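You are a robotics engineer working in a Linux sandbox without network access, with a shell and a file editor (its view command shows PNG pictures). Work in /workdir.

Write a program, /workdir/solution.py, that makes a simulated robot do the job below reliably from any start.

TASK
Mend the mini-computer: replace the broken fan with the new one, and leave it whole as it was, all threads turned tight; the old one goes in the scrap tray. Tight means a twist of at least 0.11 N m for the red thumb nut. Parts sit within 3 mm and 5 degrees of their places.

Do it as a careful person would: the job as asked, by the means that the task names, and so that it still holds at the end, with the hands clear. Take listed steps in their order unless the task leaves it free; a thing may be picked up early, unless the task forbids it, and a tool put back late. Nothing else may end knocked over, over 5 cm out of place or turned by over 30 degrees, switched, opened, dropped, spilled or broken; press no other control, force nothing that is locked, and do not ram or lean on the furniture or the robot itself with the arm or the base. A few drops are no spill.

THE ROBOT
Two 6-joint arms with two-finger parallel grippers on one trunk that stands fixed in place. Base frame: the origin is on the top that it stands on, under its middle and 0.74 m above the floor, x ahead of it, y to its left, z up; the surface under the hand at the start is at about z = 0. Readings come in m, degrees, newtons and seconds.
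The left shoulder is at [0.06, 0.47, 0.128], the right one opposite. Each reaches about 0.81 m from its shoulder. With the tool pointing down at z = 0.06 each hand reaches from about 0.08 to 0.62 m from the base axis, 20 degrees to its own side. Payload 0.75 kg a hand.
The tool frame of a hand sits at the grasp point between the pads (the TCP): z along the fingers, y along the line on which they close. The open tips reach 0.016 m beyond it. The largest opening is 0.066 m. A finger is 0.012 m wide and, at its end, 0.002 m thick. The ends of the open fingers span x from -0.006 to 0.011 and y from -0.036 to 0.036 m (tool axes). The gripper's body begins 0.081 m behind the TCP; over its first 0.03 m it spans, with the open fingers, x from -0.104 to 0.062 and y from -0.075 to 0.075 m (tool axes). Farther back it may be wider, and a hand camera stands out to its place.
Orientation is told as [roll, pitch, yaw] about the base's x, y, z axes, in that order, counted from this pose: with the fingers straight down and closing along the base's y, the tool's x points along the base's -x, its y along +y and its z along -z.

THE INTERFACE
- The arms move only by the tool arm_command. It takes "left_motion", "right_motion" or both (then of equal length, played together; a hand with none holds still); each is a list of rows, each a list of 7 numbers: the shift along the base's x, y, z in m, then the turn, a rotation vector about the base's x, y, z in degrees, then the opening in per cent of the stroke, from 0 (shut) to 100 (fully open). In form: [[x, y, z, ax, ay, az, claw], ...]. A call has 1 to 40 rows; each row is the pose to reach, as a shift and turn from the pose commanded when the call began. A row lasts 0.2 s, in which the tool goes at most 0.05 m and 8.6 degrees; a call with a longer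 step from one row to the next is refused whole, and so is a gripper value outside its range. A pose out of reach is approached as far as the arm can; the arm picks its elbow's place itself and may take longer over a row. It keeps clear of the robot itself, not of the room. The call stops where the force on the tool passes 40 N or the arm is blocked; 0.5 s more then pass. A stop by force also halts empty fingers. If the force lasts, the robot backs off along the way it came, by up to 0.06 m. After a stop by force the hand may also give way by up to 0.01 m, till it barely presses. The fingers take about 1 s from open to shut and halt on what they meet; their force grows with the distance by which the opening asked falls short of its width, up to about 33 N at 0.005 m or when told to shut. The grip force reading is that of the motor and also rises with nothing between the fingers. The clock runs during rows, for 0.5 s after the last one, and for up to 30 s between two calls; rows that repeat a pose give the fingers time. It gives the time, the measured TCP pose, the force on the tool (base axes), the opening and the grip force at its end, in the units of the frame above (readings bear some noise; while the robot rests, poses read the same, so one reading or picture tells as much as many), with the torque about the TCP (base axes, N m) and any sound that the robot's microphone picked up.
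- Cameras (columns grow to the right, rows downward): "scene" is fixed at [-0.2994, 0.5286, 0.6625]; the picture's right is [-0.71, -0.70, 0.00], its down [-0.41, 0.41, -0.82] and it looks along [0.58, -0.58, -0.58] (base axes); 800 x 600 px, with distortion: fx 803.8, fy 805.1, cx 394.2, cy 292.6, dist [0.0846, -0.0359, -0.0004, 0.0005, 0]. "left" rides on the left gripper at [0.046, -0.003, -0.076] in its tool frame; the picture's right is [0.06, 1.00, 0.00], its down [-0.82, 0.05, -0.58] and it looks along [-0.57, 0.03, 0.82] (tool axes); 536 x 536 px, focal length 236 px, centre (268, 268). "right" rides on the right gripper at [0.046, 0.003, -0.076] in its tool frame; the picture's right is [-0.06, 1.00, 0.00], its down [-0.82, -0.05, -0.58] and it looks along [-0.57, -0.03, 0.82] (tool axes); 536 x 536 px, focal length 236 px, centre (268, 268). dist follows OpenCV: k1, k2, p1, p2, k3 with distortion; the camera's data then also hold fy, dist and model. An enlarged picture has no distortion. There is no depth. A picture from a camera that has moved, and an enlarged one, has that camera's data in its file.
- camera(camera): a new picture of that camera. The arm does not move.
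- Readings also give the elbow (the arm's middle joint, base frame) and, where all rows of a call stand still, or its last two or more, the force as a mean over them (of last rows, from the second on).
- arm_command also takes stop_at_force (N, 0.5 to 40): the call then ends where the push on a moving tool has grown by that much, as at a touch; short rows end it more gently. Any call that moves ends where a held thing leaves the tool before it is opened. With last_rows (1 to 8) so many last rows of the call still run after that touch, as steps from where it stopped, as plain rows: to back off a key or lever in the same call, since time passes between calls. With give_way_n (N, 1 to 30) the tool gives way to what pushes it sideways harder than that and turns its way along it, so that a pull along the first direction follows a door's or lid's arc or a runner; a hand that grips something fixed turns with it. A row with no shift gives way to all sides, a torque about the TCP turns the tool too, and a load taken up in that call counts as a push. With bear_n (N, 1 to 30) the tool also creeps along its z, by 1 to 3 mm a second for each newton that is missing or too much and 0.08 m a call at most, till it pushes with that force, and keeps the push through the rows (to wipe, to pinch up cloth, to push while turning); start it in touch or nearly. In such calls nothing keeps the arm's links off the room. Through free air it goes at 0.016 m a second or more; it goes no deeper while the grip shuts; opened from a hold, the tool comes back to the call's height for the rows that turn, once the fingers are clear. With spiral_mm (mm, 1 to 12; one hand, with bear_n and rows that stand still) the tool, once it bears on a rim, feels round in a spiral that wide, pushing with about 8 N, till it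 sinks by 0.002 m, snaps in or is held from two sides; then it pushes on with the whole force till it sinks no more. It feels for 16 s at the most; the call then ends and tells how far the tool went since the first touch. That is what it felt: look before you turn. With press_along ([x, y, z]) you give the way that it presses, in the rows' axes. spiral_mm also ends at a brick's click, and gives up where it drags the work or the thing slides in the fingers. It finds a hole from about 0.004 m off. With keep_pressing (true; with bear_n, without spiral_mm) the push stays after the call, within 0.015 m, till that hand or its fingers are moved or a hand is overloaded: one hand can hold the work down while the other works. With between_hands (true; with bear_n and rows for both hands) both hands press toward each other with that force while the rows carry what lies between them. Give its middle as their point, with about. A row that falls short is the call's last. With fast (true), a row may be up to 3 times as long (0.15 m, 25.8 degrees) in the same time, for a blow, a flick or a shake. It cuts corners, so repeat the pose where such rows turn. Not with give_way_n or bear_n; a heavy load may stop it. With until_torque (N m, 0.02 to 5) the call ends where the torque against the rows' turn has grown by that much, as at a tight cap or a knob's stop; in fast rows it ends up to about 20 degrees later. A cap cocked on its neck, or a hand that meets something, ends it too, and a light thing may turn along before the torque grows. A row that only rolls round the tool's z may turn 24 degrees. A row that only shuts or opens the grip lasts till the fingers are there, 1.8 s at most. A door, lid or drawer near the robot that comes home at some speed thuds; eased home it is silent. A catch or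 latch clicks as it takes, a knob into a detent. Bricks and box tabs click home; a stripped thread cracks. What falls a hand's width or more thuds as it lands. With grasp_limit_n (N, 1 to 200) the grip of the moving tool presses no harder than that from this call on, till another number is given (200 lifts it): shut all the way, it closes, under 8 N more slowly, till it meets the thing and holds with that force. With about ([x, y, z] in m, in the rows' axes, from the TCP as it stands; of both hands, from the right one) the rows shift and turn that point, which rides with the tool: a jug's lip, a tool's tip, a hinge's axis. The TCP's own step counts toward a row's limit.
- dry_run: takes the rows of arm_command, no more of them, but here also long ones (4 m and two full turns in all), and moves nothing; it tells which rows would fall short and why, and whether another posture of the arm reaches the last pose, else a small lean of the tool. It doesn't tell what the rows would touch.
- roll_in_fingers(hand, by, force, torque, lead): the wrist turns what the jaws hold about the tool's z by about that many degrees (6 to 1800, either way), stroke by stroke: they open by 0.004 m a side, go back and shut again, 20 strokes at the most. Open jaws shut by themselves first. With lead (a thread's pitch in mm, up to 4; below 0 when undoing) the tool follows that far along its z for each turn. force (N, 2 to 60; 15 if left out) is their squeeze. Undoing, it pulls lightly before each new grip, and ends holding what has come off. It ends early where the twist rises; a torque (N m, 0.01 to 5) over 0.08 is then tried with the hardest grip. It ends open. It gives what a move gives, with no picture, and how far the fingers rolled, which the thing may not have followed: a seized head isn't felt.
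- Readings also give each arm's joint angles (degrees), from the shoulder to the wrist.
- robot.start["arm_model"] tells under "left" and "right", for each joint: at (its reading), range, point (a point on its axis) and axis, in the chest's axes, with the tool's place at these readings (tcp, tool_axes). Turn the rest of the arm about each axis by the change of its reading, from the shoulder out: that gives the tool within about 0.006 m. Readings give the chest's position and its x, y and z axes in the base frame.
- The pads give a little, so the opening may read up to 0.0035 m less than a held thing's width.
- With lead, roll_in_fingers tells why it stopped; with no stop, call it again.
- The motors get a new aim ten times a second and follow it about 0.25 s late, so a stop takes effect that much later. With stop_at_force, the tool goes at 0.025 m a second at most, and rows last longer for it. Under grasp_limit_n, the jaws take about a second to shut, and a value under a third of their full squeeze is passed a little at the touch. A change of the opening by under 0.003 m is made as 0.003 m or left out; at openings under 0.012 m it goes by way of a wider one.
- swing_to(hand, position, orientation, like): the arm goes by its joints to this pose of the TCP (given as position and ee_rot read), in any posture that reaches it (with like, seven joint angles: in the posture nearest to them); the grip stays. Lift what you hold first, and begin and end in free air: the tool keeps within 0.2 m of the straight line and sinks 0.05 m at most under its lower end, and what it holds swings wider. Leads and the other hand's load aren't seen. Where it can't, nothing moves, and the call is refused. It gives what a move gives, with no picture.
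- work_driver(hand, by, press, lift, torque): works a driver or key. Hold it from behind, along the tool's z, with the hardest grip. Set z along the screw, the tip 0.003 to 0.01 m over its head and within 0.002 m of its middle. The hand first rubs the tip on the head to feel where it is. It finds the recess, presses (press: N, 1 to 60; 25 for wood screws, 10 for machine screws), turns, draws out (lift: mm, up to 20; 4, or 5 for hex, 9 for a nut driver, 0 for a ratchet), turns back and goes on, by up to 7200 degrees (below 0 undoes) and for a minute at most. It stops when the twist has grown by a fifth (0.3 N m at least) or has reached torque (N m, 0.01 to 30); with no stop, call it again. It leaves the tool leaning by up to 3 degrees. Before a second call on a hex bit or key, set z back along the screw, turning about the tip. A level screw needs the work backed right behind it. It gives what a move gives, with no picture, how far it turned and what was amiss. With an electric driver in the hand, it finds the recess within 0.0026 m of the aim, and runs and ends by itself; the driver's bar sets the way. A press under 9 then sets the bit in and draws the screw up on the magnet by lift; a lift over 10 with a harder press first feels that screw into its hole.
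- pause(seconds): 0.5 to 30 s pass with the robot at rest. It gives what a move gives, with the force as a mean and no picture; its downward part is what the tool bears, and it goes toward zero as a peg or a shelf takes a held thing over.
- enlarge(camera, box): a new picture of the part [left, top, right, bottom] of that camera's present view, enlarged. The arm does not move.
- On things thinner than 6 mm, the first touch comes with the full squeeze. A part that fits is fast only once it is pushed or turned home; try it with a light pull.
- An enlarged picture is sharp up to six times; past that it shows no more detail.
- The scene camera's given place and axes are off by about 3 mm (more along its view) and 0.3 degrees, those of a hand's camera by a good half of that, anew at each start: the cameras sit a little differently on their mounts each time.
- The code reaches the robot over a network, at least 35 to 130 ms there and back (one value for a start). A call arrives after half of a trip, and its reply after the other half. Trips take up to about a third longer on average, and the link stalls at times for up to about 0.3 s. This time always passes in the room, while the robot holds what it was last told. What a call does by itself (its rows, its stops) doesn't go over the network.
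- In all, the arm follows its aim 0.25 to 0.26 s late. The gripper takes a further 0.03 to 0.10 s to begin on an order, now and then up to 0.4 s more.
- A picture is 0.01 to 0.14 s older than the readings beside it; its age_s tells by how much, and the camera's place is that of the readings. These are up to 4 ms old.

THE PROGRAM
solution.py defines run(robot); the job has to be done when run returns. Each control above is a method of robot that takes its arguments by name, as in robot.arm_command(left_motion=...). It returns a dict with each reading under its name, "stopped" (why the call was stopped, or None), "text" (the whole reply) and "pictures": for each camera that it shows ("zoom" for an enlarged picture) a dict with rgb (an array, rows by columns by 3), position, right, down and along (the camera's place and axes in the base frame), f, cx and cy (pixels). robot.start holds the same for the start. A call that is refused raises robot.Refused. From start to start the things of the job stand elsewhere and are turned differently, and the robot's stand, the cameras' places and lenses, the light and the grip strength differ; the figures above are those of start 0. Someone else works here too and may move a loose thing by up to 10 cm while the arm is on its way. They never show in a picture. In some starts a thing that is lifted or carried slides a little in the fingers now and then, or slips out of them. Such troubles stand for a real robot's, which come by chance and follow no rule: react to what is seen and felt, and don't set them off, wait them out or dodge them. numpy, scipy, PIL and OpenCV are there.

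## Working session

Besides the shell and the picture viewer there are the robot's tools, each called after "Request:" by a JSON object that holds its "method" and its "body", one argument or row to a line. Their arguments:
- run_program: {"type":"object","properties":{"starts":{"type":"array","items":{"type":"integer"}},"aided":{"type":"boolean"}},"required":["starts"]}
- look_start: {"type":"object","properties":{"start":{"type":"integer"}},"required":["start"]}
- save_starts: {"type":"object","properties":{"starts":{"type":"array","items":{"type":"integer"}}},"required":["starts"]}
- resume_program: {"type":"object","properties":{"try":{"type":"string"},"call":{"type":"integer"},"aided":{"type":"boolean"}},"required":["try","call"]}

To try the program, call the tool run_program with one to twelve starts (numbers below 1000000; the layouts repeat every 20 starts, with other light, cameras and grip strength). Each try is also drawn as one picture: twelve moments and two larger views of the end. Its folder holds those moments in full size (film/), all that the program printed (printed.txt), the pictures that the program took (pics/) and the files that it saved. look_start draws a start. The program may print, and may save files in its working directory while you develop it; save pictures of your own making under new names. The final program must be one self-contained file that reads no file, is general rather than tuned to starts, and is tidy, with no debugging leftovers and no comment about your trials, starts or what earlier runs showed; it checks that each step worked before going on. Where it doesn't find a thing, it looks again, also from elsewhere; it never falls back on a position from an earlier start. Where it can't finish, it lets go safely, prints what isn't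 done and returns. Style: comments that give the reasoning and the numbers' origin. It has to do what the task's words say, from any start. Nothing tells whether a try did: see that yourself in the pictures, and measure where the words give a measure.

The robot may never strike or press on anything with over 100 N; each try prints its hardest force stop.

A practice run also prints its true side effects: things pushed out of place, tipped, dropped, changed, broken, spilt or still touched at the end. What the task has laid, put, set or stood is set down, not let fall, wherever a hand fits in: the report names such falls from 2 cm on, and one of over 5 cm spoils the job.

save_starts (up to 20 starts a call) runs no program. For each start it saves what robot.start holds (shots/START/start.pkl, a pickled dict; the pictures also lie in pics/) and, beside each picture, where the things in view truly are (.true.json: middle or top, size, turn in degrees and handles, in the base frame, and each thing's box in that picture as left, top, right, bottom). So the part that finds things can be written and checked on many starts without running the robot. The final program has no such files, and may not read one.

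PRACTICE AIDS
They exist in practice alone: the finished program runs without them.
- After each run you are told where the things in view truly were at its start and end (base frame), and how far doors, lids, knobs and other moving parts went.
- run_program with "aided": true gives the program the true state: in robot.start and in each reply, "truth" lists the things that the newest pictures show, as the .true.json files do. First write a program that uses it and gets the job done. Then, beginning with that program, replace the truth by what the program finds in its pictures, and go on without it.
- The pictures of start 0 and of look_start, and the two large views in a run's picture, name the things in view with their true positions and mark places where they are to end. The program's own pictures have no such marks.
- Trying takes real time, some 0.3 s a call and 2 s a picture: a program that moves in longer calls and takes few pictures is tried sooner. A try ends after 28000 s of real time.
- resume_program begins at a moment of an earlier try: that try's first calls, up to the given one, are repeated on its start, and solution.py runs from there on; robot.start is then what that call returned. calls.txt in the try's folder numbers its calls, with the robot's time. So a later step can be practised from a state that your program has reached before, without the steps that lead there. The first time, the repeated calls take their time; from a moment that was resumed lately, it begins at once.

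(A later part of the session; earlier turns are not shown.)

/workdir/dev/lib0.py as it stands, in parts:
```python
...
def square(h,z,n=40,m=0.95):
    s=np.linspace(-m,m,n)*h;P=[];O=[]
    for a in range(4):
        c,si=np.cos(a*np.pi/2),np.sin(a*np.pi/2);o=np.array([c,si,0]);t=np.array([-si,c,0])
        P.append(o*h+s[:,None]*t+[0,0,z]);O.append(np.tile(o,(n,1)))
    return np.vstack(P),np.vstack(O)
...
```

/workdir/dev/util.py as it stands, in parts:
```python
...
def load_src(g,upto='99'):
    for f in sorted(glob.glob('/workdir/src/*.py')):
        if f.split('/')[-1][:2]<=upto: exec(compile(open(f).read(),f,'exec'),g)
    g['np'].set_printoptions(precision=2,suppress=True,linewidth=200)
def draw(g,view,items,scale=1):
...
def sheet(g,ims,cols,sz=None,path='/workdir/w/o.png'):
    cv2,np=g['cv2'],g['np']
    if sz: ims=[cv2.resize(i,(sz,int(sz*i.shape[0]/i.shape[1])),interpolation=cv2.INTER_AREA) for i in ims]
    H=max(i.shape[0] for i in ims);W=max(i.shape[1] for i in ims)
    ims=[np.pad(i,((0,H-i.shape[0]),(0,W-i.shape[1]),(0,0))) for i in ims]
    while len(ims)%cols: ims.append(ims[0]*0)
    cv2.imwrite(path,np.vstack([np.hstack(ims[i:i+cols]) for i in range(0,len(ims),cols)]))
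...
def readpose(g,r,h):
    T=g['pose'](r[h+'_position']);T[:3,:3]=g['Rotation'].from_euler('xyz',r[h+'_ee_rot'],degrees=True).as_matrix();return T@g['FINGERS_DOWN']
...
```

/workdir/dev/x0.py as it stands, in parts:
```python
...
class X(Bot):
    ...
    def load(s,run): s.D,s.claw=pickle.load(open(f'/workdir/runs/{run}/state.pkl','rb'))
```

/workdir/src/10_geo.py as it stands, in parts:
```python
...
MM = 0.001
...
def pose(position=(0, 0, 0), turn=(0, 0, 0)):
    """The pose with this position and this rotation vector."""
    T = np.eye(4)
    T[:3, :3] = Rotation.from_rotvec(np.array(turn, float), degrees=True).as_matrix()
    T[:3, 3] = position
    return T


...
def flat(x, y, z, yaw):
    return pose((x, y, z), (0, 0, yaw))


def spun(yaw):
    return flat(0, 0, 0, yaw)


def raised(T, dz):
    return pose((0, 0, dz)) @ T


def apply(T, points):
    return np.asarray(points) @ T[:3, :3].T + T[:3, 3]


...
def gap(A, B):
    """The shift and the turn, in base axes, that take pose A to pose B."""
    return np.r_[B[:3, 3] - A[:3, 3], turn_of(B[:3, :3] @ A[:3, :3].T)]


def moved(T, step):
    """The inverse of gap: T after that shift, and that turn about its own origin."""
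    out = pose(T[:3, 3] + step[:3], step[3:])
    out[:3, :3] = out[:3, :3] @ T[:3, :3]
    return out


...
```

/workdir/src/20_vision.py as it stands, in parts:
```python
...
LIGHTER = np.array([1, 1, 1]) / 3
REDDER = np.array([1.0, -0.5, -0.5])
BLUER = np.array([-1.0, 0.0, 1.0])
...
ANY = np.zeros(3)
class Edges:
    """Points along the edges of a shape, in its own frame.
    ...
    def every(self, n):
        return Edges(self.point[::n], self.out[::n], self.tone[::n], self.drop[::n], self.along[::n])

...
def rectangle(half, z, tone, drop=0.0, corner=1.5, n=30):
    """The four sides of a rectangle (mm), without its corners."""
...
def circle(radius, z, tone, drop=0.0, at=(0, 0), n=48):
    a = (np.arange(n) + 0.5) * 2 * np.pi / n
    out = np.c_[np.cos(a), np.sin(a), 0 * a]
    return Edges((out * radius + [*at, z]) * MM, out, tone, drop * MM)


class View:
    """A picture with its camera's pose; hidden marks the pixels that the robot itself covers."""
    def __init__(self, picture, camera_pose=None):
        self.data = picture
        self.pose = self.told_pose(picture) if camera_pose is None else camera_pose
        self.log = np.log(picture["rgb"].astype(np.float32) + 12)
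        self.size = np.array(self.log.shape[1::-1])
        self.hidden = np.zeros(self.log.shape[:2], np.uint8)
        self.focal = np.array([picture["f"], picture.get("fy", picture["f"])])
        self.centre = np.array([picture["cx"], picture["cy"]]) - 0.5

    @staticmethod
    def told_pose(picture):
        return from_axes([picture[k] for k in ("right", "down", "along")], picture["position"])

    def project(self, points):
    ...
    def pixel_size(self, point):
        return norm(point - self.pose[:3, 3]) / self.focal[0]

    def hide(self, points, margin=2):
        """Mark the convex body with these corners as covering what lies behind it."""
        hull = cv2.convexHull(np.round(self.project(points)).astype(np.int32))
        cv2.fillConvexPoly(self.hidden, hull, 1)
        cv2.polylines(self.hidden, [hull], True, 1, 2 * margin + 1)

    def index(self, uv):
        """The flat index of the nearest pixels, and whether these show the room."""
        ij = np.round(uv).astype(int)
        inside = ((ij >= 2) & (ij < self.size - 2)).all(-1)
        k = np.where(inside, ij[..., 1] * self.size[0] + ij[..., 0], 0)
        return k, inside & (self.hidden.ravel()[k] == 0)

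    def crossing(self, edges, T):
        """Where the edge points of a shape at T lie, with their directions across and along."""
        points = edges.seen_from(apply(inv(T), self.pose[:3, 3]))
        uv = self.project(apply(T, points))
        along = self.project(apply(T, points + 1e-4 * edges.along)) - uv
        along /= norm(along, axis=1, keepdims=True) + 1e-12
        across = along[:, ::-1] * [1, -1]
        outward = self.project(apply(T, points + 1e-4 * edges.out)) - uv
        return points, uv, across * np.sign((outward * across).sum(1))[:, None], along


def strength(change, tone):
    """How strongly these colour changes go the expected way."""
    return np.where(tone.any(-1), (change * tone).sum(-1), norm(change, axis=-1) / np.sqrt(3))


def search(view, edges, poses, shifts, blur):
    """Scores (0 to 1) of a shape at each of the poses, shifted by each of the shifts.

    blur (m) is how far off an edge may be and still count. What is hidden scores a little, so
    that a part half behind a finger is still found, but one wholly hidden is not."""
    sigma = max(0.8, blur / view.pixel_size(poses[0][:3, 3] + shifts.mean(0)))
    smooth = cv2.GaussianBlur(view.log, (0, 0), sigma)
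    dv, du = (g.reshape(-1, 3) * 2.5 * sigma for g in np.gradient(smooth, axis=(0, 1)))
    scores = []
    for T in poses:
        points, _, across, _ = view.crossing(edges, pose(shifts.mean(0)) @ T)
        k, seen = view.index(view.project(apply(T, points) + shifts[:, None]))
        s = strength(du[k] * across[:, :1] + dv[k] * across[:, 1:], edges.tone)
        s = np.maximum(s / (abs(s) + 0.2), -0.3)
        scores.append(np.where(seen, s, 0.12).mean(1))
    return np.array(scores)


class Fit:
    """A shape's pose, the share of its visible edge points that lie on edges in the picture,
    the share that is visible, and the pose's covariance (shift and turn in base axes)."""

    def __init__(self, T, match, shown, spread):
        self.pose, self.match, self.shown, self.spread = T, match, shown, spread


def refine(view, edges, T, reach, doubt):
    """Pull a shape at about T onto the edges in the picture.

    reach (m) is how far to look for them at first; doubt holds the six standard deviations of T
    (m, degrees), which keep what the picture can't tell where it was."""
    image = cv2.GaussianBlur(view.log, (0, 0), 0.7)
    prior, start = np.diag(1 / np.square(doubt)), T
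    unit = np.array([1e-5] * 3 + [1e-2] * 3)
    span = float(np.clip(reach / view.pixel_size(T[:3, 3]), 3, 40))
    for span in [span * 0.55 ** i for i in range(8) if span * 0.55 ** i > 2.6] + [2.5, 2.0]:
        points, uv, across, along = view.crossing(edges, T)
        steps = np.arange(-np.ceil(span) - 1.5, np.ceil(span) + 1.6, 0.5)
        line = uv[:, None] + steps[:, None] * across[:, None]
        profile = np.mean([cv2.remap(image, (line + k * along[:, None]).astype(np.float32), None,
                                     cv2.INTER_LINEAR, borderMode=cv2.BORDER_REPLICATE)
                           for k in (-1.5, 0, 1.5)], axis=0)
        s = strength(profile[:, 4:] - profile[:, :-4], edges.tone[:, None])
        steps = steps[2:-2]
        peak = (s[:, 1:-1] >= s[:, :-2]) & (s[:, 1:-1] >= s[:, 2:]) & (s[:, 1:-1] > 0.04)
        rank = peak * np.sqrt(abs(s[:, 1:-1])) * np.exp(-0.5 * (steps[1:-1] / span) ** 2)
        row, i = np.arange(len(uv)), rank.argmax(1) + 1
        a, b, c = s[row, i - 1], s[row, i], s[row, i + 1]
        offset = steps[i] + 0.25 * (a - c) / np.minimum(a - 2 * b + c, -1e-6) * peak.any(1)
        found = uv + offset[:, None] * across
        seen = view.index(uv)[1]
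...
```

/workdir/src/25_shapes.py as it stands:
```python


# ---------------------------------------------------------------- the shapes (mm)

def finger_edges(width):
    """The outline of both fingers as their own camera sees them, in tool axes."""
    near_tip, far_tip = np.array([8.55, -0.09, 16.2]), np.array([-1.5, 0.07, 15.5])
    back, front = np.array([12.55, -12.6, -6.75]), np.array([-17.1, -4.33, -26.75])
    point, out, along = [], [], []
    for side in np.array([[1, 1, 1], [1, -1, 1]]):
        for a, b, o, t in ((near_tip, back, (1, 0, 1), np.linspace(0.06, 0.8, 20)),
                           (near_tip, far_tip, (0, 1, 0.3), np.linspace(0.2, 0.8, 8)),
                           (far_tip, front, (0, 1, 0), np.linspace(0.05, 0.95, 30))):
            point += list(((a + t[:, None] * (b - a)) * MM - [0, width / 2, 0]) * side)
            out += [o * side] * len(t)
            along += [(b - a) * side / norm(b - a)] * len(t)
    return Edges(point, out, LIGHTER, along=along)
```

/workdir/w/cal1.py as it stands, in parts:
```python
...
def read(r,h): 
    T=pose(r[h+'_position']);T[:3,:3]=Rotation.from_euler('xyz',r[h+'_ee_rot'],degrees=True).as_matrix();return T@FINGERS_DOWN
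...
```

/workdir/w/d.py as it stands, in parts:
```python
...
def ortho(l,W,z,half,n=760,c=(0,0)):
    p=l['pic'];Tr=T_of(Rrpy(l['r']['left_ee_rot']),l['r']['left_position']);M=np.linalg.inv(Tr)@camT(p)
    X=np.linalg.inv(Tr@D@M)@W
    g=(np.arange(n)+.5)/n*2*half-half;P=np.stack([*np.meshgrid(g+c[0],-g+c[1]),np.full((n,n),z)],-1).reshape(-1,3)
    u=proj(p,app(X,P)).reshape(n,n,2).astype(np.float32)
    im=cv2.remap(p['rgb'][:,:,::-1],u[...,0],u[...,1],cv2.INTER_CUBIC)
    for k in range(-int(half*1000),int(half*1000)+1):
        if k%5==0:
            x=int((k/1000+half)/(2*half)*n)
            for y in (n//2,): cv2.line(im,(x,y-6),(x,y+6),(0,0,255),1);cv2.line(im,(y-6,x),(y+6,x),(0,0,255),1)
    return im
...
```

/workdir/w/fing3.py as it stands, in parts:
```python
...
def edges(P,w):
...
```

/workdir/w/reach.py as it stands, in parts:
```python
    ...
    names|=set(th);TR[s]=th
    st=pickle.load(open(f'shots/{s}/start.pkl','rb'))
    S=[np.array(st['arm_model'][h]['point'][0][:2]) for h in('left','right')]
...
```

View /workdir/w/o.png

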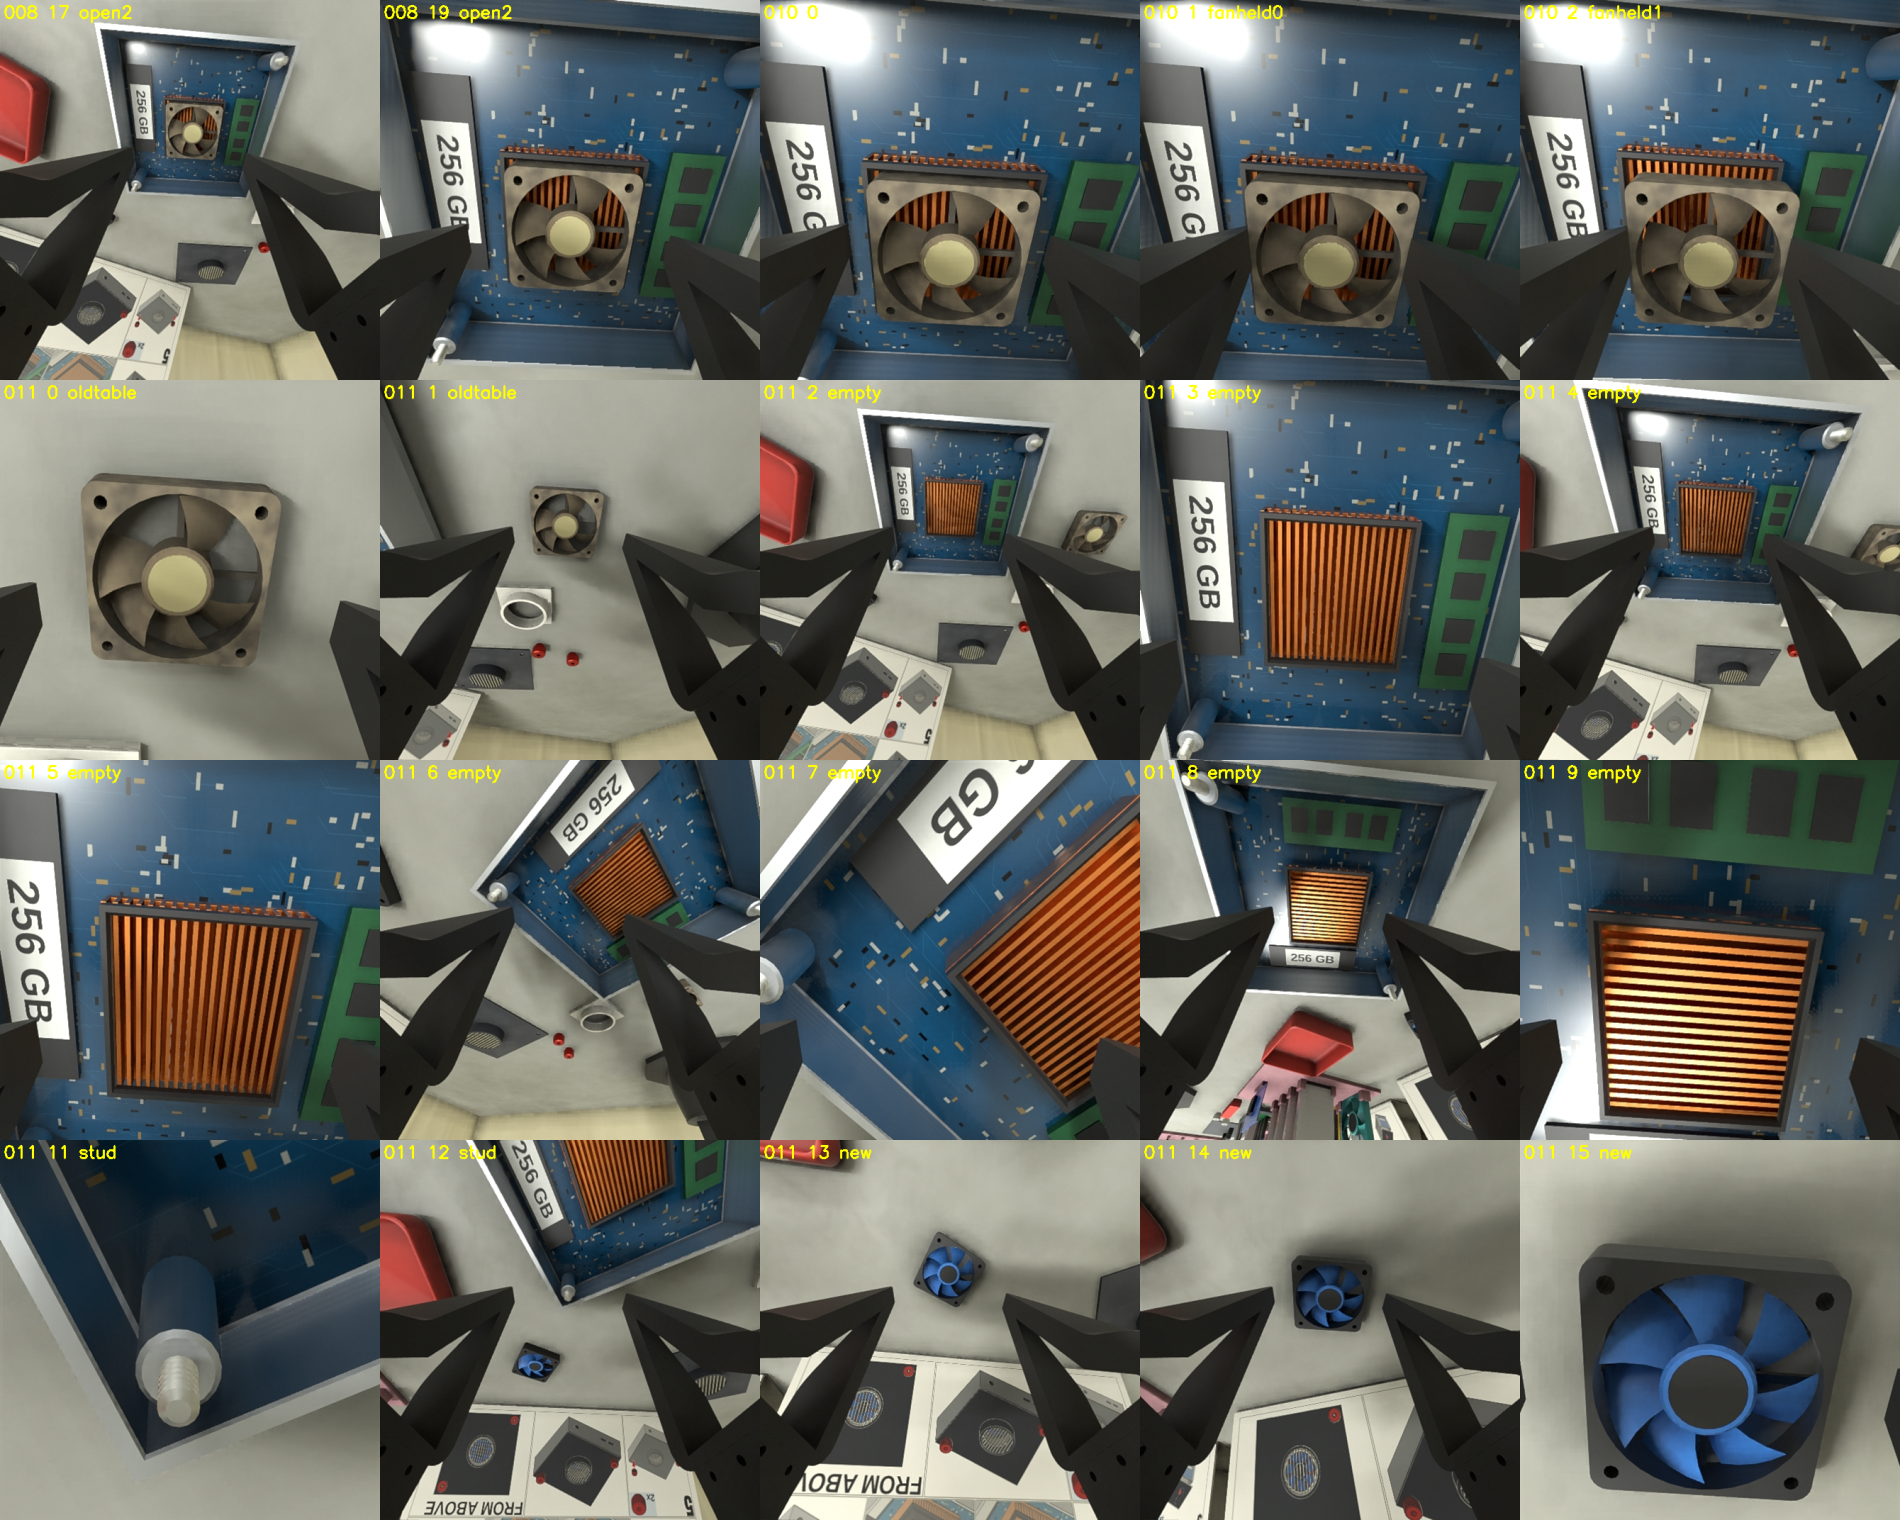

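```bash
cd /workdir; python - <<'EOF'
s=open('src/20_vision.py').read()
i=s.index('def strength(');j=s.index('class Fit:')
s=s[:i]+'''def strength(change, tone):
    """How strongly these colour changes go the expected way."""
    return np.where(tone.any(-1), (change * tone).sum(-1), norm(change, axis=-1) / np.sqrt(3))


def search(view, edges, poses, shifts, blur):
    """Scores (0 to 1) of a shape at each of the poses, shifted by each of the shifts.

    blur (m) is how far off an edge may be and still count. What is hidden scores a little, so
    that a part half behind a finger is still found, but one wholly hidden is not."""
    middle = pose(shifts.mean(0))
    du, dv = view.slopes(blur / view.pixel_size((middle @ poses[0])[:3, 3]))
    scores = []
    for T in poses:
        points, _, across, _ = view.crossing(edges, middle @ T)
        k, seen = view.index(view.project(apply(T, points) + shifts[:, None]))
        s = strength(du[k] * across[:, :1] + dv[k] * across[:, 1:], edges.tone)
        scores.append(np.where(seen, np.maximum(s / (abs(s) + 0.15), -0.3), 0.12).mean(1))
    return np.array(scores)


'''+s[j:]
s=s.replace('''        self.centre = np.array([picture["cx"], picture["cy"]]) - 0.5
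''','''        self.centre = np.array([picture["cx"], picture["cy"]]) - 0.5
        self.blurred = {}
''')
s=s.replace('''    def crossing(self''','''    def slopes(self, blur):
        """The colour steps to the right and downward, spread over about blur pixels. Gentle
        slopes, such as the rim of a shadow, are left out."""
        sigma = 1.4 ** round(np.log(np.clip(blur, 0.7, 25)) / np.log(1.4))
        if sigma not in self.blurred:
            du, dv = (cv2.Sobel(cv2.GaussianBlur(self.log, (0, 0), 0.8), -1, *d) / 8
                      for d in ((1, 0), (0, 1)))
            steep = (du ** 2 + dv ** 2).mean(-1, keepdims=True)
            keep = steep / (steep + 0.015 ** 2) * (self.hidden[..., None] == 0)
            self.blurred[sigma] = [cv2.GaussianBlur(d * keep, (0, 0), sigma).reshape(-1, 3)
                                   * 2.5 * np.hypot(sigma, 1) for d in (du, dv)]
        return self.blurred[sigma]

    def crossing(self''')
s+='''

def locate(view, shape, guess, doubt):
    """The best fit of a shape within three times doubt (as in refine) of the guess."""
    radius, swing = 3 * max(doubt[:2]), min(3 * doubt[5], shape.period / 2)
    step = max(shape.grain, 1.5 * view.pixel_size(guess[:3, 3]))
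    turn = np.degrees(step / shape.radius)
    poses = [guess @ spun(a) for a in np.linspace(-swing, swing, 2 * int(swing / turn + 0.5) + 1)]
    # Perspective changes a shape's look from place to place, so a wide search goes tile by tile.
    cells = int(radius / step + 0.5)
    grid = np.mgrid[-cells:cells + 1, -cells:cells + 1, 0:1].reshape(3, -1).T
    grid = grid[norm(grid, axis=1) <= cells + 0.5]
    grid = grid[view.index(view.project(guess[:3, 3] + grid * step))[1] | (cells < 20)]
    tiles = np.round(grid / 21)
    found = []
    for tile in np.unique(tiles, axis=0):
        shifts = grid[(tiles == tile).all(1)] * step
        scores = search(view, shape.outline.every(2), poses, shifts, 0.7 * step)
        for _ in range(2):
            i, j = np.unravel_index(scores.argmax(), scores.shape)
            found.append((scores[i, j], pose(shifts[j]) @ poses[i]))
            scores[:, norm(shifts - shifts[j], axis=1) < 2.5 * step] = -1
    found.sort(key=lambda f: -f[0])
    fits = [Fit(guess, 0.0, 0.0, np.eye(6))]
    for score, T in found[:5]:
        if score > 0.6 * found[0][0]:
            rough = refine(view, shape.outline, T, 1.5 * step + doubt[2], doubt)
            fits.append(refine(view, shape.edges, rough.pose, 0.6 * MM, doubt, T))
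    return max(fits, key=lambda f: f.match * min(f.shown, 0.6))
'''
s=s.replace("def refine(view, edges, T, reach, doubt):","def refine(view, edges, T, reach, doubt, start=None):")
s=s.replace("prior, start = np.diag(1 / np.square(doubt)), T","prior, start = np.diag(1 / np.square(doubt)), T if start is None else start")
s=s.replace("    image = cv2.GaussianBlur(view.log, (0, 0), 0.7)\n","")
s=s.replace("cv2.remap(image, (line","cv2.remap(view.smooth, (line")
s=s.replace('''        self.size = np.array(self.log''','''        self.smooth = cv2.GaussianBlur(self.log, (0, 0), 0.7)
        self.size = np.array(self.log''')
s=s.replace("(cv2.Sobel(cv2.GaussianBlur(self.log, (0, 0), 0.8), -1, *d) / 8\n                      for d in ((1, 0), (0, 1)))","(cv2.Sobel(self.smooth, -1, *d) / 8 for d in ((1, 0), (0, 1)))")
open('src/20_vision.py','w').write(s)
EOF
cat >> src/25_shapes.py <<'EOF'


def finger_bodies(width):
    """Corner points of two convex bodies that cover the fingers in their own camera's picture."""
    corners = np.array([[8.6, 0, 16.2], [-1.5, 0, 15.5], [14, -12.6, -6.8], [14, -80, -6.8],
                        [-25, -6.5, -48], [-25, -80, -48]]) * MM - [0, width / 2, 0]
    return [corners, corners * [1, -1, 1]]


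class Shape:
    """What a thing looks like. Its origin is the middle of its underside.

    outline is searched for and detail only helps the last fit; period (degrees) is the turn after
    which it looks the same, radius (mm) its reach from the middle and grain (mm) the search step."""

    def __init__(self, outline, detail, period, radius, grain):
        self.outline, self.edges = outline, outline + detail if detail else outline
        self.period, self.radius, self.grain = period, radius * MM, grain * MM


def grille():
    """The lid's eleven bright bars, 1.8 mm wide and 4.5 mm apart, in a ring of 25 mm radius."""
    point, out = [], []
    for x in np.arange(-5, 6) * 4.5:
        half = np.sqrt(25 ** 2 - x ** 2)
        for side in (-1, 1):
            point += [(x + side * 0.9, y * half, 16.8) for y in (-0.6, 0.6)]
            point += [(x, side * half, 17)]
            out += [(side, 0, 0)] * 2 + [(x / 25, side * half / 25, 0)]
    return Edges(np.array(point) * MM, out, -LIGHTER)


def fan_shape(frame_tone, hub_tone):
    holes = [circle(1.65, 12, LIGHTER, at=(x, y), n=6) for x in (-20.3, 20.3) for y in (-20.3, 20.3)]
    return Shape(rectangle(25, 12, frame_tone, drop=12, corner=5, n=16) + circle(8.2, 12, hub_tone, n=24),
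                 sum(holes, circle(23.5, 12, ANY, n=24)), 90, 35, 2.5)


STUDS = np.array([[58.0, 58, 0], [-58, -58, 0]]) * MM
LID_SHAPE = Shape(rectangle(70, 3, LIGHTER - BLUER / 2, drop=3), grille(), 180, 99, 4)
CASE_SHAPE = Shape(rectangle(67, 42, LIGHTER - BLUER / 4),
                   rectangle(70, 42, ANY, n=16) + rectangle(28, 27.5, BLUER, corner=3, n=8)
                   + circle(5, 42, -LIGHTER, at=(58, 58), n=12)
                   + circle(5, 42, -LIGHTER, at=(-58, -58), n=12), 180, 99, 4)
NUT_SHAPE = Shape(circle(9, 14, -REDDER, drop=14, n=40), circle(2.75, 14, REDDER, n=12), 0, 9, 2)
DUCT_SHAPE = Shape(rectangle(27.5, 5.5, ANY, drop=5.5, n=16) + circle(21, 17, LIGHTER, n=32),
                   circle(23.7, 17, -LIGHTER, n=24), 90, 39, 2.5)
NEW_FAN_SHAPE = fan_shape(LIGHTER, BLUER)
OLD_FAN_SHAPE = fan_shape(ANY, -LIGHTER)
TRAY_SHAPE = Shape(rectangle((55, 47.5), 26, -REDDER, drop=26, corner=12), None, 180, 73, 4)
EOF
cat > w/vt.py <<'EOF'
import sys,time;sys.path.insert(0,'dev')
from util import *
load_src(globals(),'30');G=globals()
st=pickle.load(open('shots/0/start.pkl','rb'))
p=st['pictures']['left'];M=inv(readpose(G,st,'left'))@View.told_pose(p)
F=refine(View(p,M),finger_edges(.066),np.eye(4),6*MM,[2*MM]*3+[.2]*3).pose
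def view(e):
    r=readpose(G,e['r'],'left');tool=moved(r,np.array([.0008,.0004,.0004,.16,-.42,3.07]))
    v=View(e['pic'],tool@inv(F)@inv(r)@View.told_pose(e['pic']))
    for b in finger_bodies(e['r']['left_grip_width']): v.hide(apply(tool,b))
    return v
L={r:pickle.load(open(f'runs/{r}_start0/log.pkl','rb')) for r in('005','006','007','008','010','011')}
W=flat(.188,.079,0,-63);up=lambda z:raised(W,z*MM)
J=[('008',0,LID_SHAPE,up(42)),('008',2,LID_SHAPE,up(42)),('008',7,LID_SHAPE,flat(.41,.259,0,-63)),('008',7,NUT_SHAPE,flat(.301,.299,0,0)),
('008',8,CASE_SHAPE,W),('008',9,CASE_SHAPE,W),('008',9,DUCT_SHAPE,up(32)),('008',12,DUCT_SHAPE,up(32)),('008',16,DUCT_SHAPE,flat(.231,.251,0,-62)),
('008',18,OLD_FAN_SHAPE,up(24)),('010',0,OLD_FAN_SHAPE,up(24)),('011',0,OLD_FAN_SHAPE,flat(.128,.242,0,-63)),('011',4,CASE_SHAPE,W),('011',6,CASE_SHAPE,W),('011',8,CASE_SHAPE,W),
('011',13,NEW_FAN_SHAPE,flat(.384,.017,0,65)),('011',15,NEW_FAN_SHAPE,flat(.384,.017,0,65)),('011',8,TRAY_SHAPE,flat(.27,-.114,0,88)),('011',16,DUCT_SHAPE,flat(.231,.251,0,-62)),('011',18,DUCT_SHAPE,flat(.231,.251,0,-62))]
ims=[]
for run,i,S,T in J:
    v=view(L[run][i]);t=time.time();f=locate(v,S,moved(T,np.array([.012,-.01,0,0,0,10])),[.01,.01,.002,1,1,10])
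    print(run,i,'%.2f %.2f %.2fs'%(f.match,f.shown,time.time()-t),gap(T,f.pose)*[1e3,1e3,1e3,1,1,1],np.sqrt(np.diag(f.spread))*[1e3,1e3,1e3,1,1,1])
    im=draw(G,v,[(S.edges,f.pose)],2);uv=v.project(apply(f.pose,S.edges.point))*2;c=(uv.min(0)+uv.max(0))/2;h=min(536,np.ptp(uv,axis=0).max()*.58);c=np.clip(c,h,1072-h)
    ims.append(im[int(c[1]-h):int(c[1]+h),int(c[0]-h):int(c[0]+h)])
sheet(G,ims,5,380)
EOF
python w/vt.py
```

```text
008 0 0.94 0.87 0.53s [ 0.53 -1.15  0.43 -0.   -0.12  1.17] [0.05 0.05 0.1  0.13 0.12 0.06]
008 2 0.92 0.64 0.39s [ 0.64 -0.9   0.27  0.07 -0.23  1.18] [0.03 0.03 0.06 0.06 0.06 0.06]
008 7 0.98 0.94 0.23s [ 1.59  0.26  0.28 -0.1  -0.33 -0.16] [0.05 0.06 0.13 0.14 0.15 0.06]
008 7 0.27 1.00 0.21s [-1.1   0.41  0.13  0.14 -0.35 10.  ] [ 0.6   0.65  1.83  0.88  0.87 10.  ]
008 8 0.74 0.89 0.23s [ 0.55  0.72  0.69 -0.19 -0.18  1.03] [0.08 0.09 0.11 0.21 0.16 0.05]
008 9 0.63 0.80 0.24s [ 0.49  0.16  0.33  0.02 -0.15  1.  ] [0.05 0.06 0.07 0.14 0.11 0.04]
008 9 0.73 1.00 0.26s [ 0.49 -0.04  1.69  0.13  0.22  0.93] [0.08 0.07 0.22 0.37 0.31 0.18]
008 12 0.83 1.00 0.45s [ 0.1  -0.03  0.9   0.03  0.57  1.03] [0.04 0.03 0.07 0.17 0.14 0.09]
008 16 0.88 1.00 0.27s [ 1.31  0.25  0.6  -0.39  0.23  0.42] [0.05 0.04 0.11 0.21 0.19 0.11]
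008 18 0.53 1.00 0.27s [ 2.3   2.65 -2.81 -0.27  0.15  0.98] [0.11 0.12 0.25 0.6  0.63 0.25]
010 0 0.71 1.00 0.40s [-0.16  0.19  1.03  0.28 -0.1   1.05] [0.04 0.04 0.07 0.27 0.24 0.09]
011 0 0.88 1.00 0.24s [ 1.22 -0.09  0.9   0.12  0.23  0.86] [0.04 0.04 0.08 0.24 0.17 0.07]
011 4 0.68 0.80 0.22s [ 0.24  0.37  0.29 -0.14 -0.24  1.09] [0.05 0.05 0.06 0.12 0.09 0.04]
011 6 0.71 0.54 0.22s [ 0.14  0.31  0.02  0.06 -0.36  1.14] [0.06 0.07 0.07 0.12 0.18 0.07]
011 8 0.61 0.73 0.23s [-0.28 -0.42  0.56 -0.15 -0.5   0.95] [0.05 0.04 0.05 0.09 0.11 0.04]
011 13 0.68 1.00 0.26s [ 1.18 -0.04  0.73  0.74  0.78  0.28] [0.13 0.12 0.33 0.68 0.57 0.24]
011 15 0.90 1.00 0.21s [ 0.66 -0.43  0.53  0.09 -0.11  0.3 ] [0.03 0.02 0.05 0.16 0.12 0.05]
011 8 0.99 1.00 0.15s [  8.76 -12.06  -5.43   0.26  -0.38   1.17] [0.26 0.56 0.32 0.14 0.23 0.23]
011 16 0.81 1.00 0.22s [ 2.11  0.49 -0.37 -0.26 -1.02 -0.21] [0.1  0.1  0.22 0.37 0.3  0.23]
011 18 0.86 0.95 0.30s [ 1.38 -0.03  0.29 -0.08  0.21  0.53] [0.05 0.06 0.13 0.3  0.22 0.13]
```

View /workdir/w/o.png

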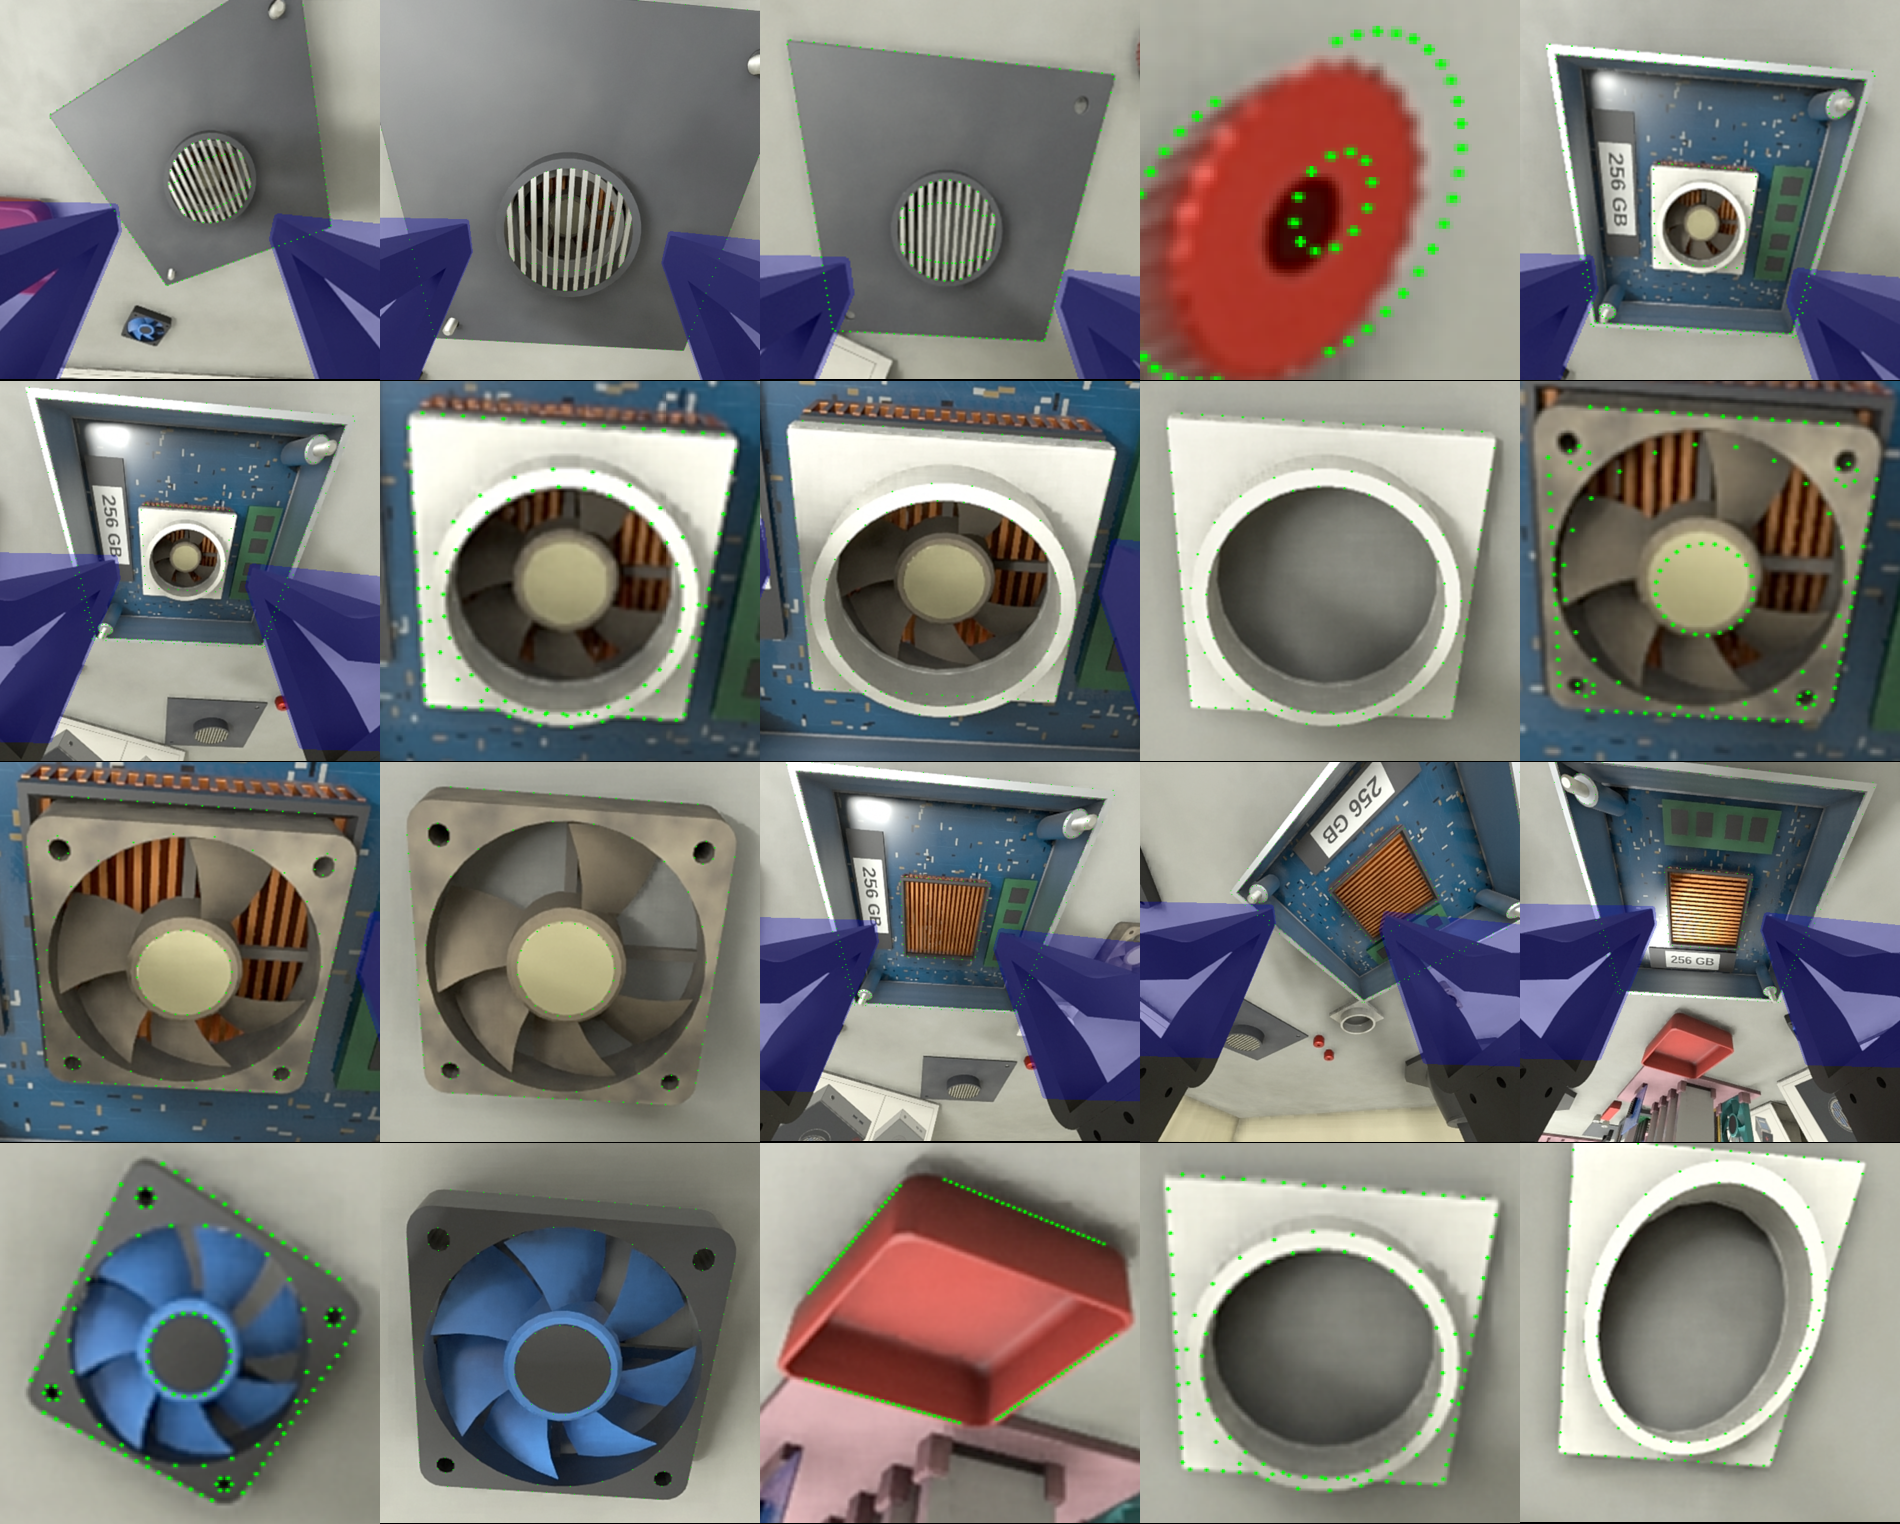

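```bash
cd /workdir; python - <<'EOF'
s=open('src/20_vision.py').read()
s=s.replace('''        self.log = np.log(picture["rgb"].astype(np.float32) + 12)
        self.smooth = cv2.GaussianBlur(self.log, (0, 0), 0.7)
        self.size = np.array(self.log.shape[1::-1])
        self.hidden = np.zeros(self.log.shape[:2], np.uint8)
''','''        self.smooth = cv2.GaussianBlur(picture["rgb"].astype(np.float32) + 12, (0, 0), 0.7)
        self.size = np.array(self.smooth.shape[1::-1])
        self.hidden = np.zeros(self.smooth.shape[:2], np.uint8)
''')
s=s.replace("cv2.Sobel(self.smooth, -1, *d)","cv2.Sobel(np.log(self.smooth), -1, *d)")
s=s.replace("s = strength(profile[:, 4:] - profile[:, :-4], edges.tone[:, None])","change = (profile[:, 4:] - profile[:, :-4]) / profile.mean(1, keepdims=True)\n        s = strength(change, edges.tone[:, None])")
open('src/20_vision.py','w').write(s)
EOF
cat > w/t.py <<'EOF'
exec(open('w/vt.py').read().split("W=flat")[0])
g=[]
for s in range(20):
    st=pickle.load(open(f'shots/{s}/start.pkl','rb'))
    for h in('left','right'):
        p=st['pictures'][h];f=refine(View(p,inv(readpose(G,st,h))@View.told_pose(p)),finger_edges(.066),np.eye(4),6*MM,[2*MM]*3+[.2]*3);g.append([*gap(np.eye(4),f.pose)[:3]*1e3,f.match])
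print(np.mean(g,0),np.std(g,0),np.sort(np.array(g)[:,3])[:6])
ims=[]
for run in('005','006','007'):
    print([(i,e['tag'],e['box'] is not None,e['r']['left_grip_width'],e['r']['left_position'][2]) for i,e in enumerate(L[run]) if e['cam']=='left'][:24])
for run in('005','006','007'):
    for i,e in enumerate(L[run]):
        if e['cam']=='left' and e['box'] is not None and (run!='005' or i<8):
            im=e['pic']['rgb'][:,:,::-1].copy();cv2.putText(im,f'{run} {i} {e["tag"]}',(5,25),0,.8,(0,255,255),2);ims.append(im)
sheet(G,ims[:12],4,400)
EOF
python w/t.py | cut -c1-900
```

```text
[ 0.58 -0.22  0.81  0.95] [1.72 1.29 1.79 0.07] [0.71 0.75 0.76 0.86 0.89 0.91]
[(0, 'fix', False, 0.066, 0.1341), (1, '', True, 0.066, 0.0977), (2, '', True, 0.033, 0.0822), (3, '', True, 0.033, 0.0631), (4, '', True, 0.0162, 0.0623), (5, '', True, 0.0271, 0.0643), (6, '', True, 0.0271, 0.0648), (7, '', True, 0.0257, 0.0657), (8, '', True, 0.0261, 0.0656), (9, '', True, 0.0257, 0.0637), (10, '', True, 0.0653, 0.0628), (11, '', True, 0.0257, 0.0674), (12, '', True, 0.0261, 0.0705)]
[(0, '', True, 0.0158, 0.069), (1, '', True, 0.0158, 0.0708), (2, '', True, 0.0158, 0.0728), (3, '', True, 0.0158, 0.0784), (4, '', True, 0.0158, 0.084), (5, '', True, 0.0158, 0.0887), (6, '', True, 0.0162, 0.0161), (7, '', True, 0.033, 0.1104), (8, 'fix', False, 0.033, 0.1328), (9, '', True, 0.033, 0.0628), (10, '', True, 0.066, 0.0625), (11, '', True, 0.0469, 0.0629)]
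[(0, 'fix', False, 0.0304, 0.0816), (1, '', True, 0.0304, 0.064), (2, '', True, 0.03, 0.0627), (3, '', True, 0.0304, 0.0614), (4, '', True, 0.0304, 0.0617), (5, '', True, 0.03, 0.0617), (6, '', True, 0.0304, 0.0619), (7, '', True, 0.0304, 0.0615), (8, '', True, 0.0304, 0.0616), (9, '', True, 0.0158, 0.0835), (10, '', False, 0.066, 0.131)]
```

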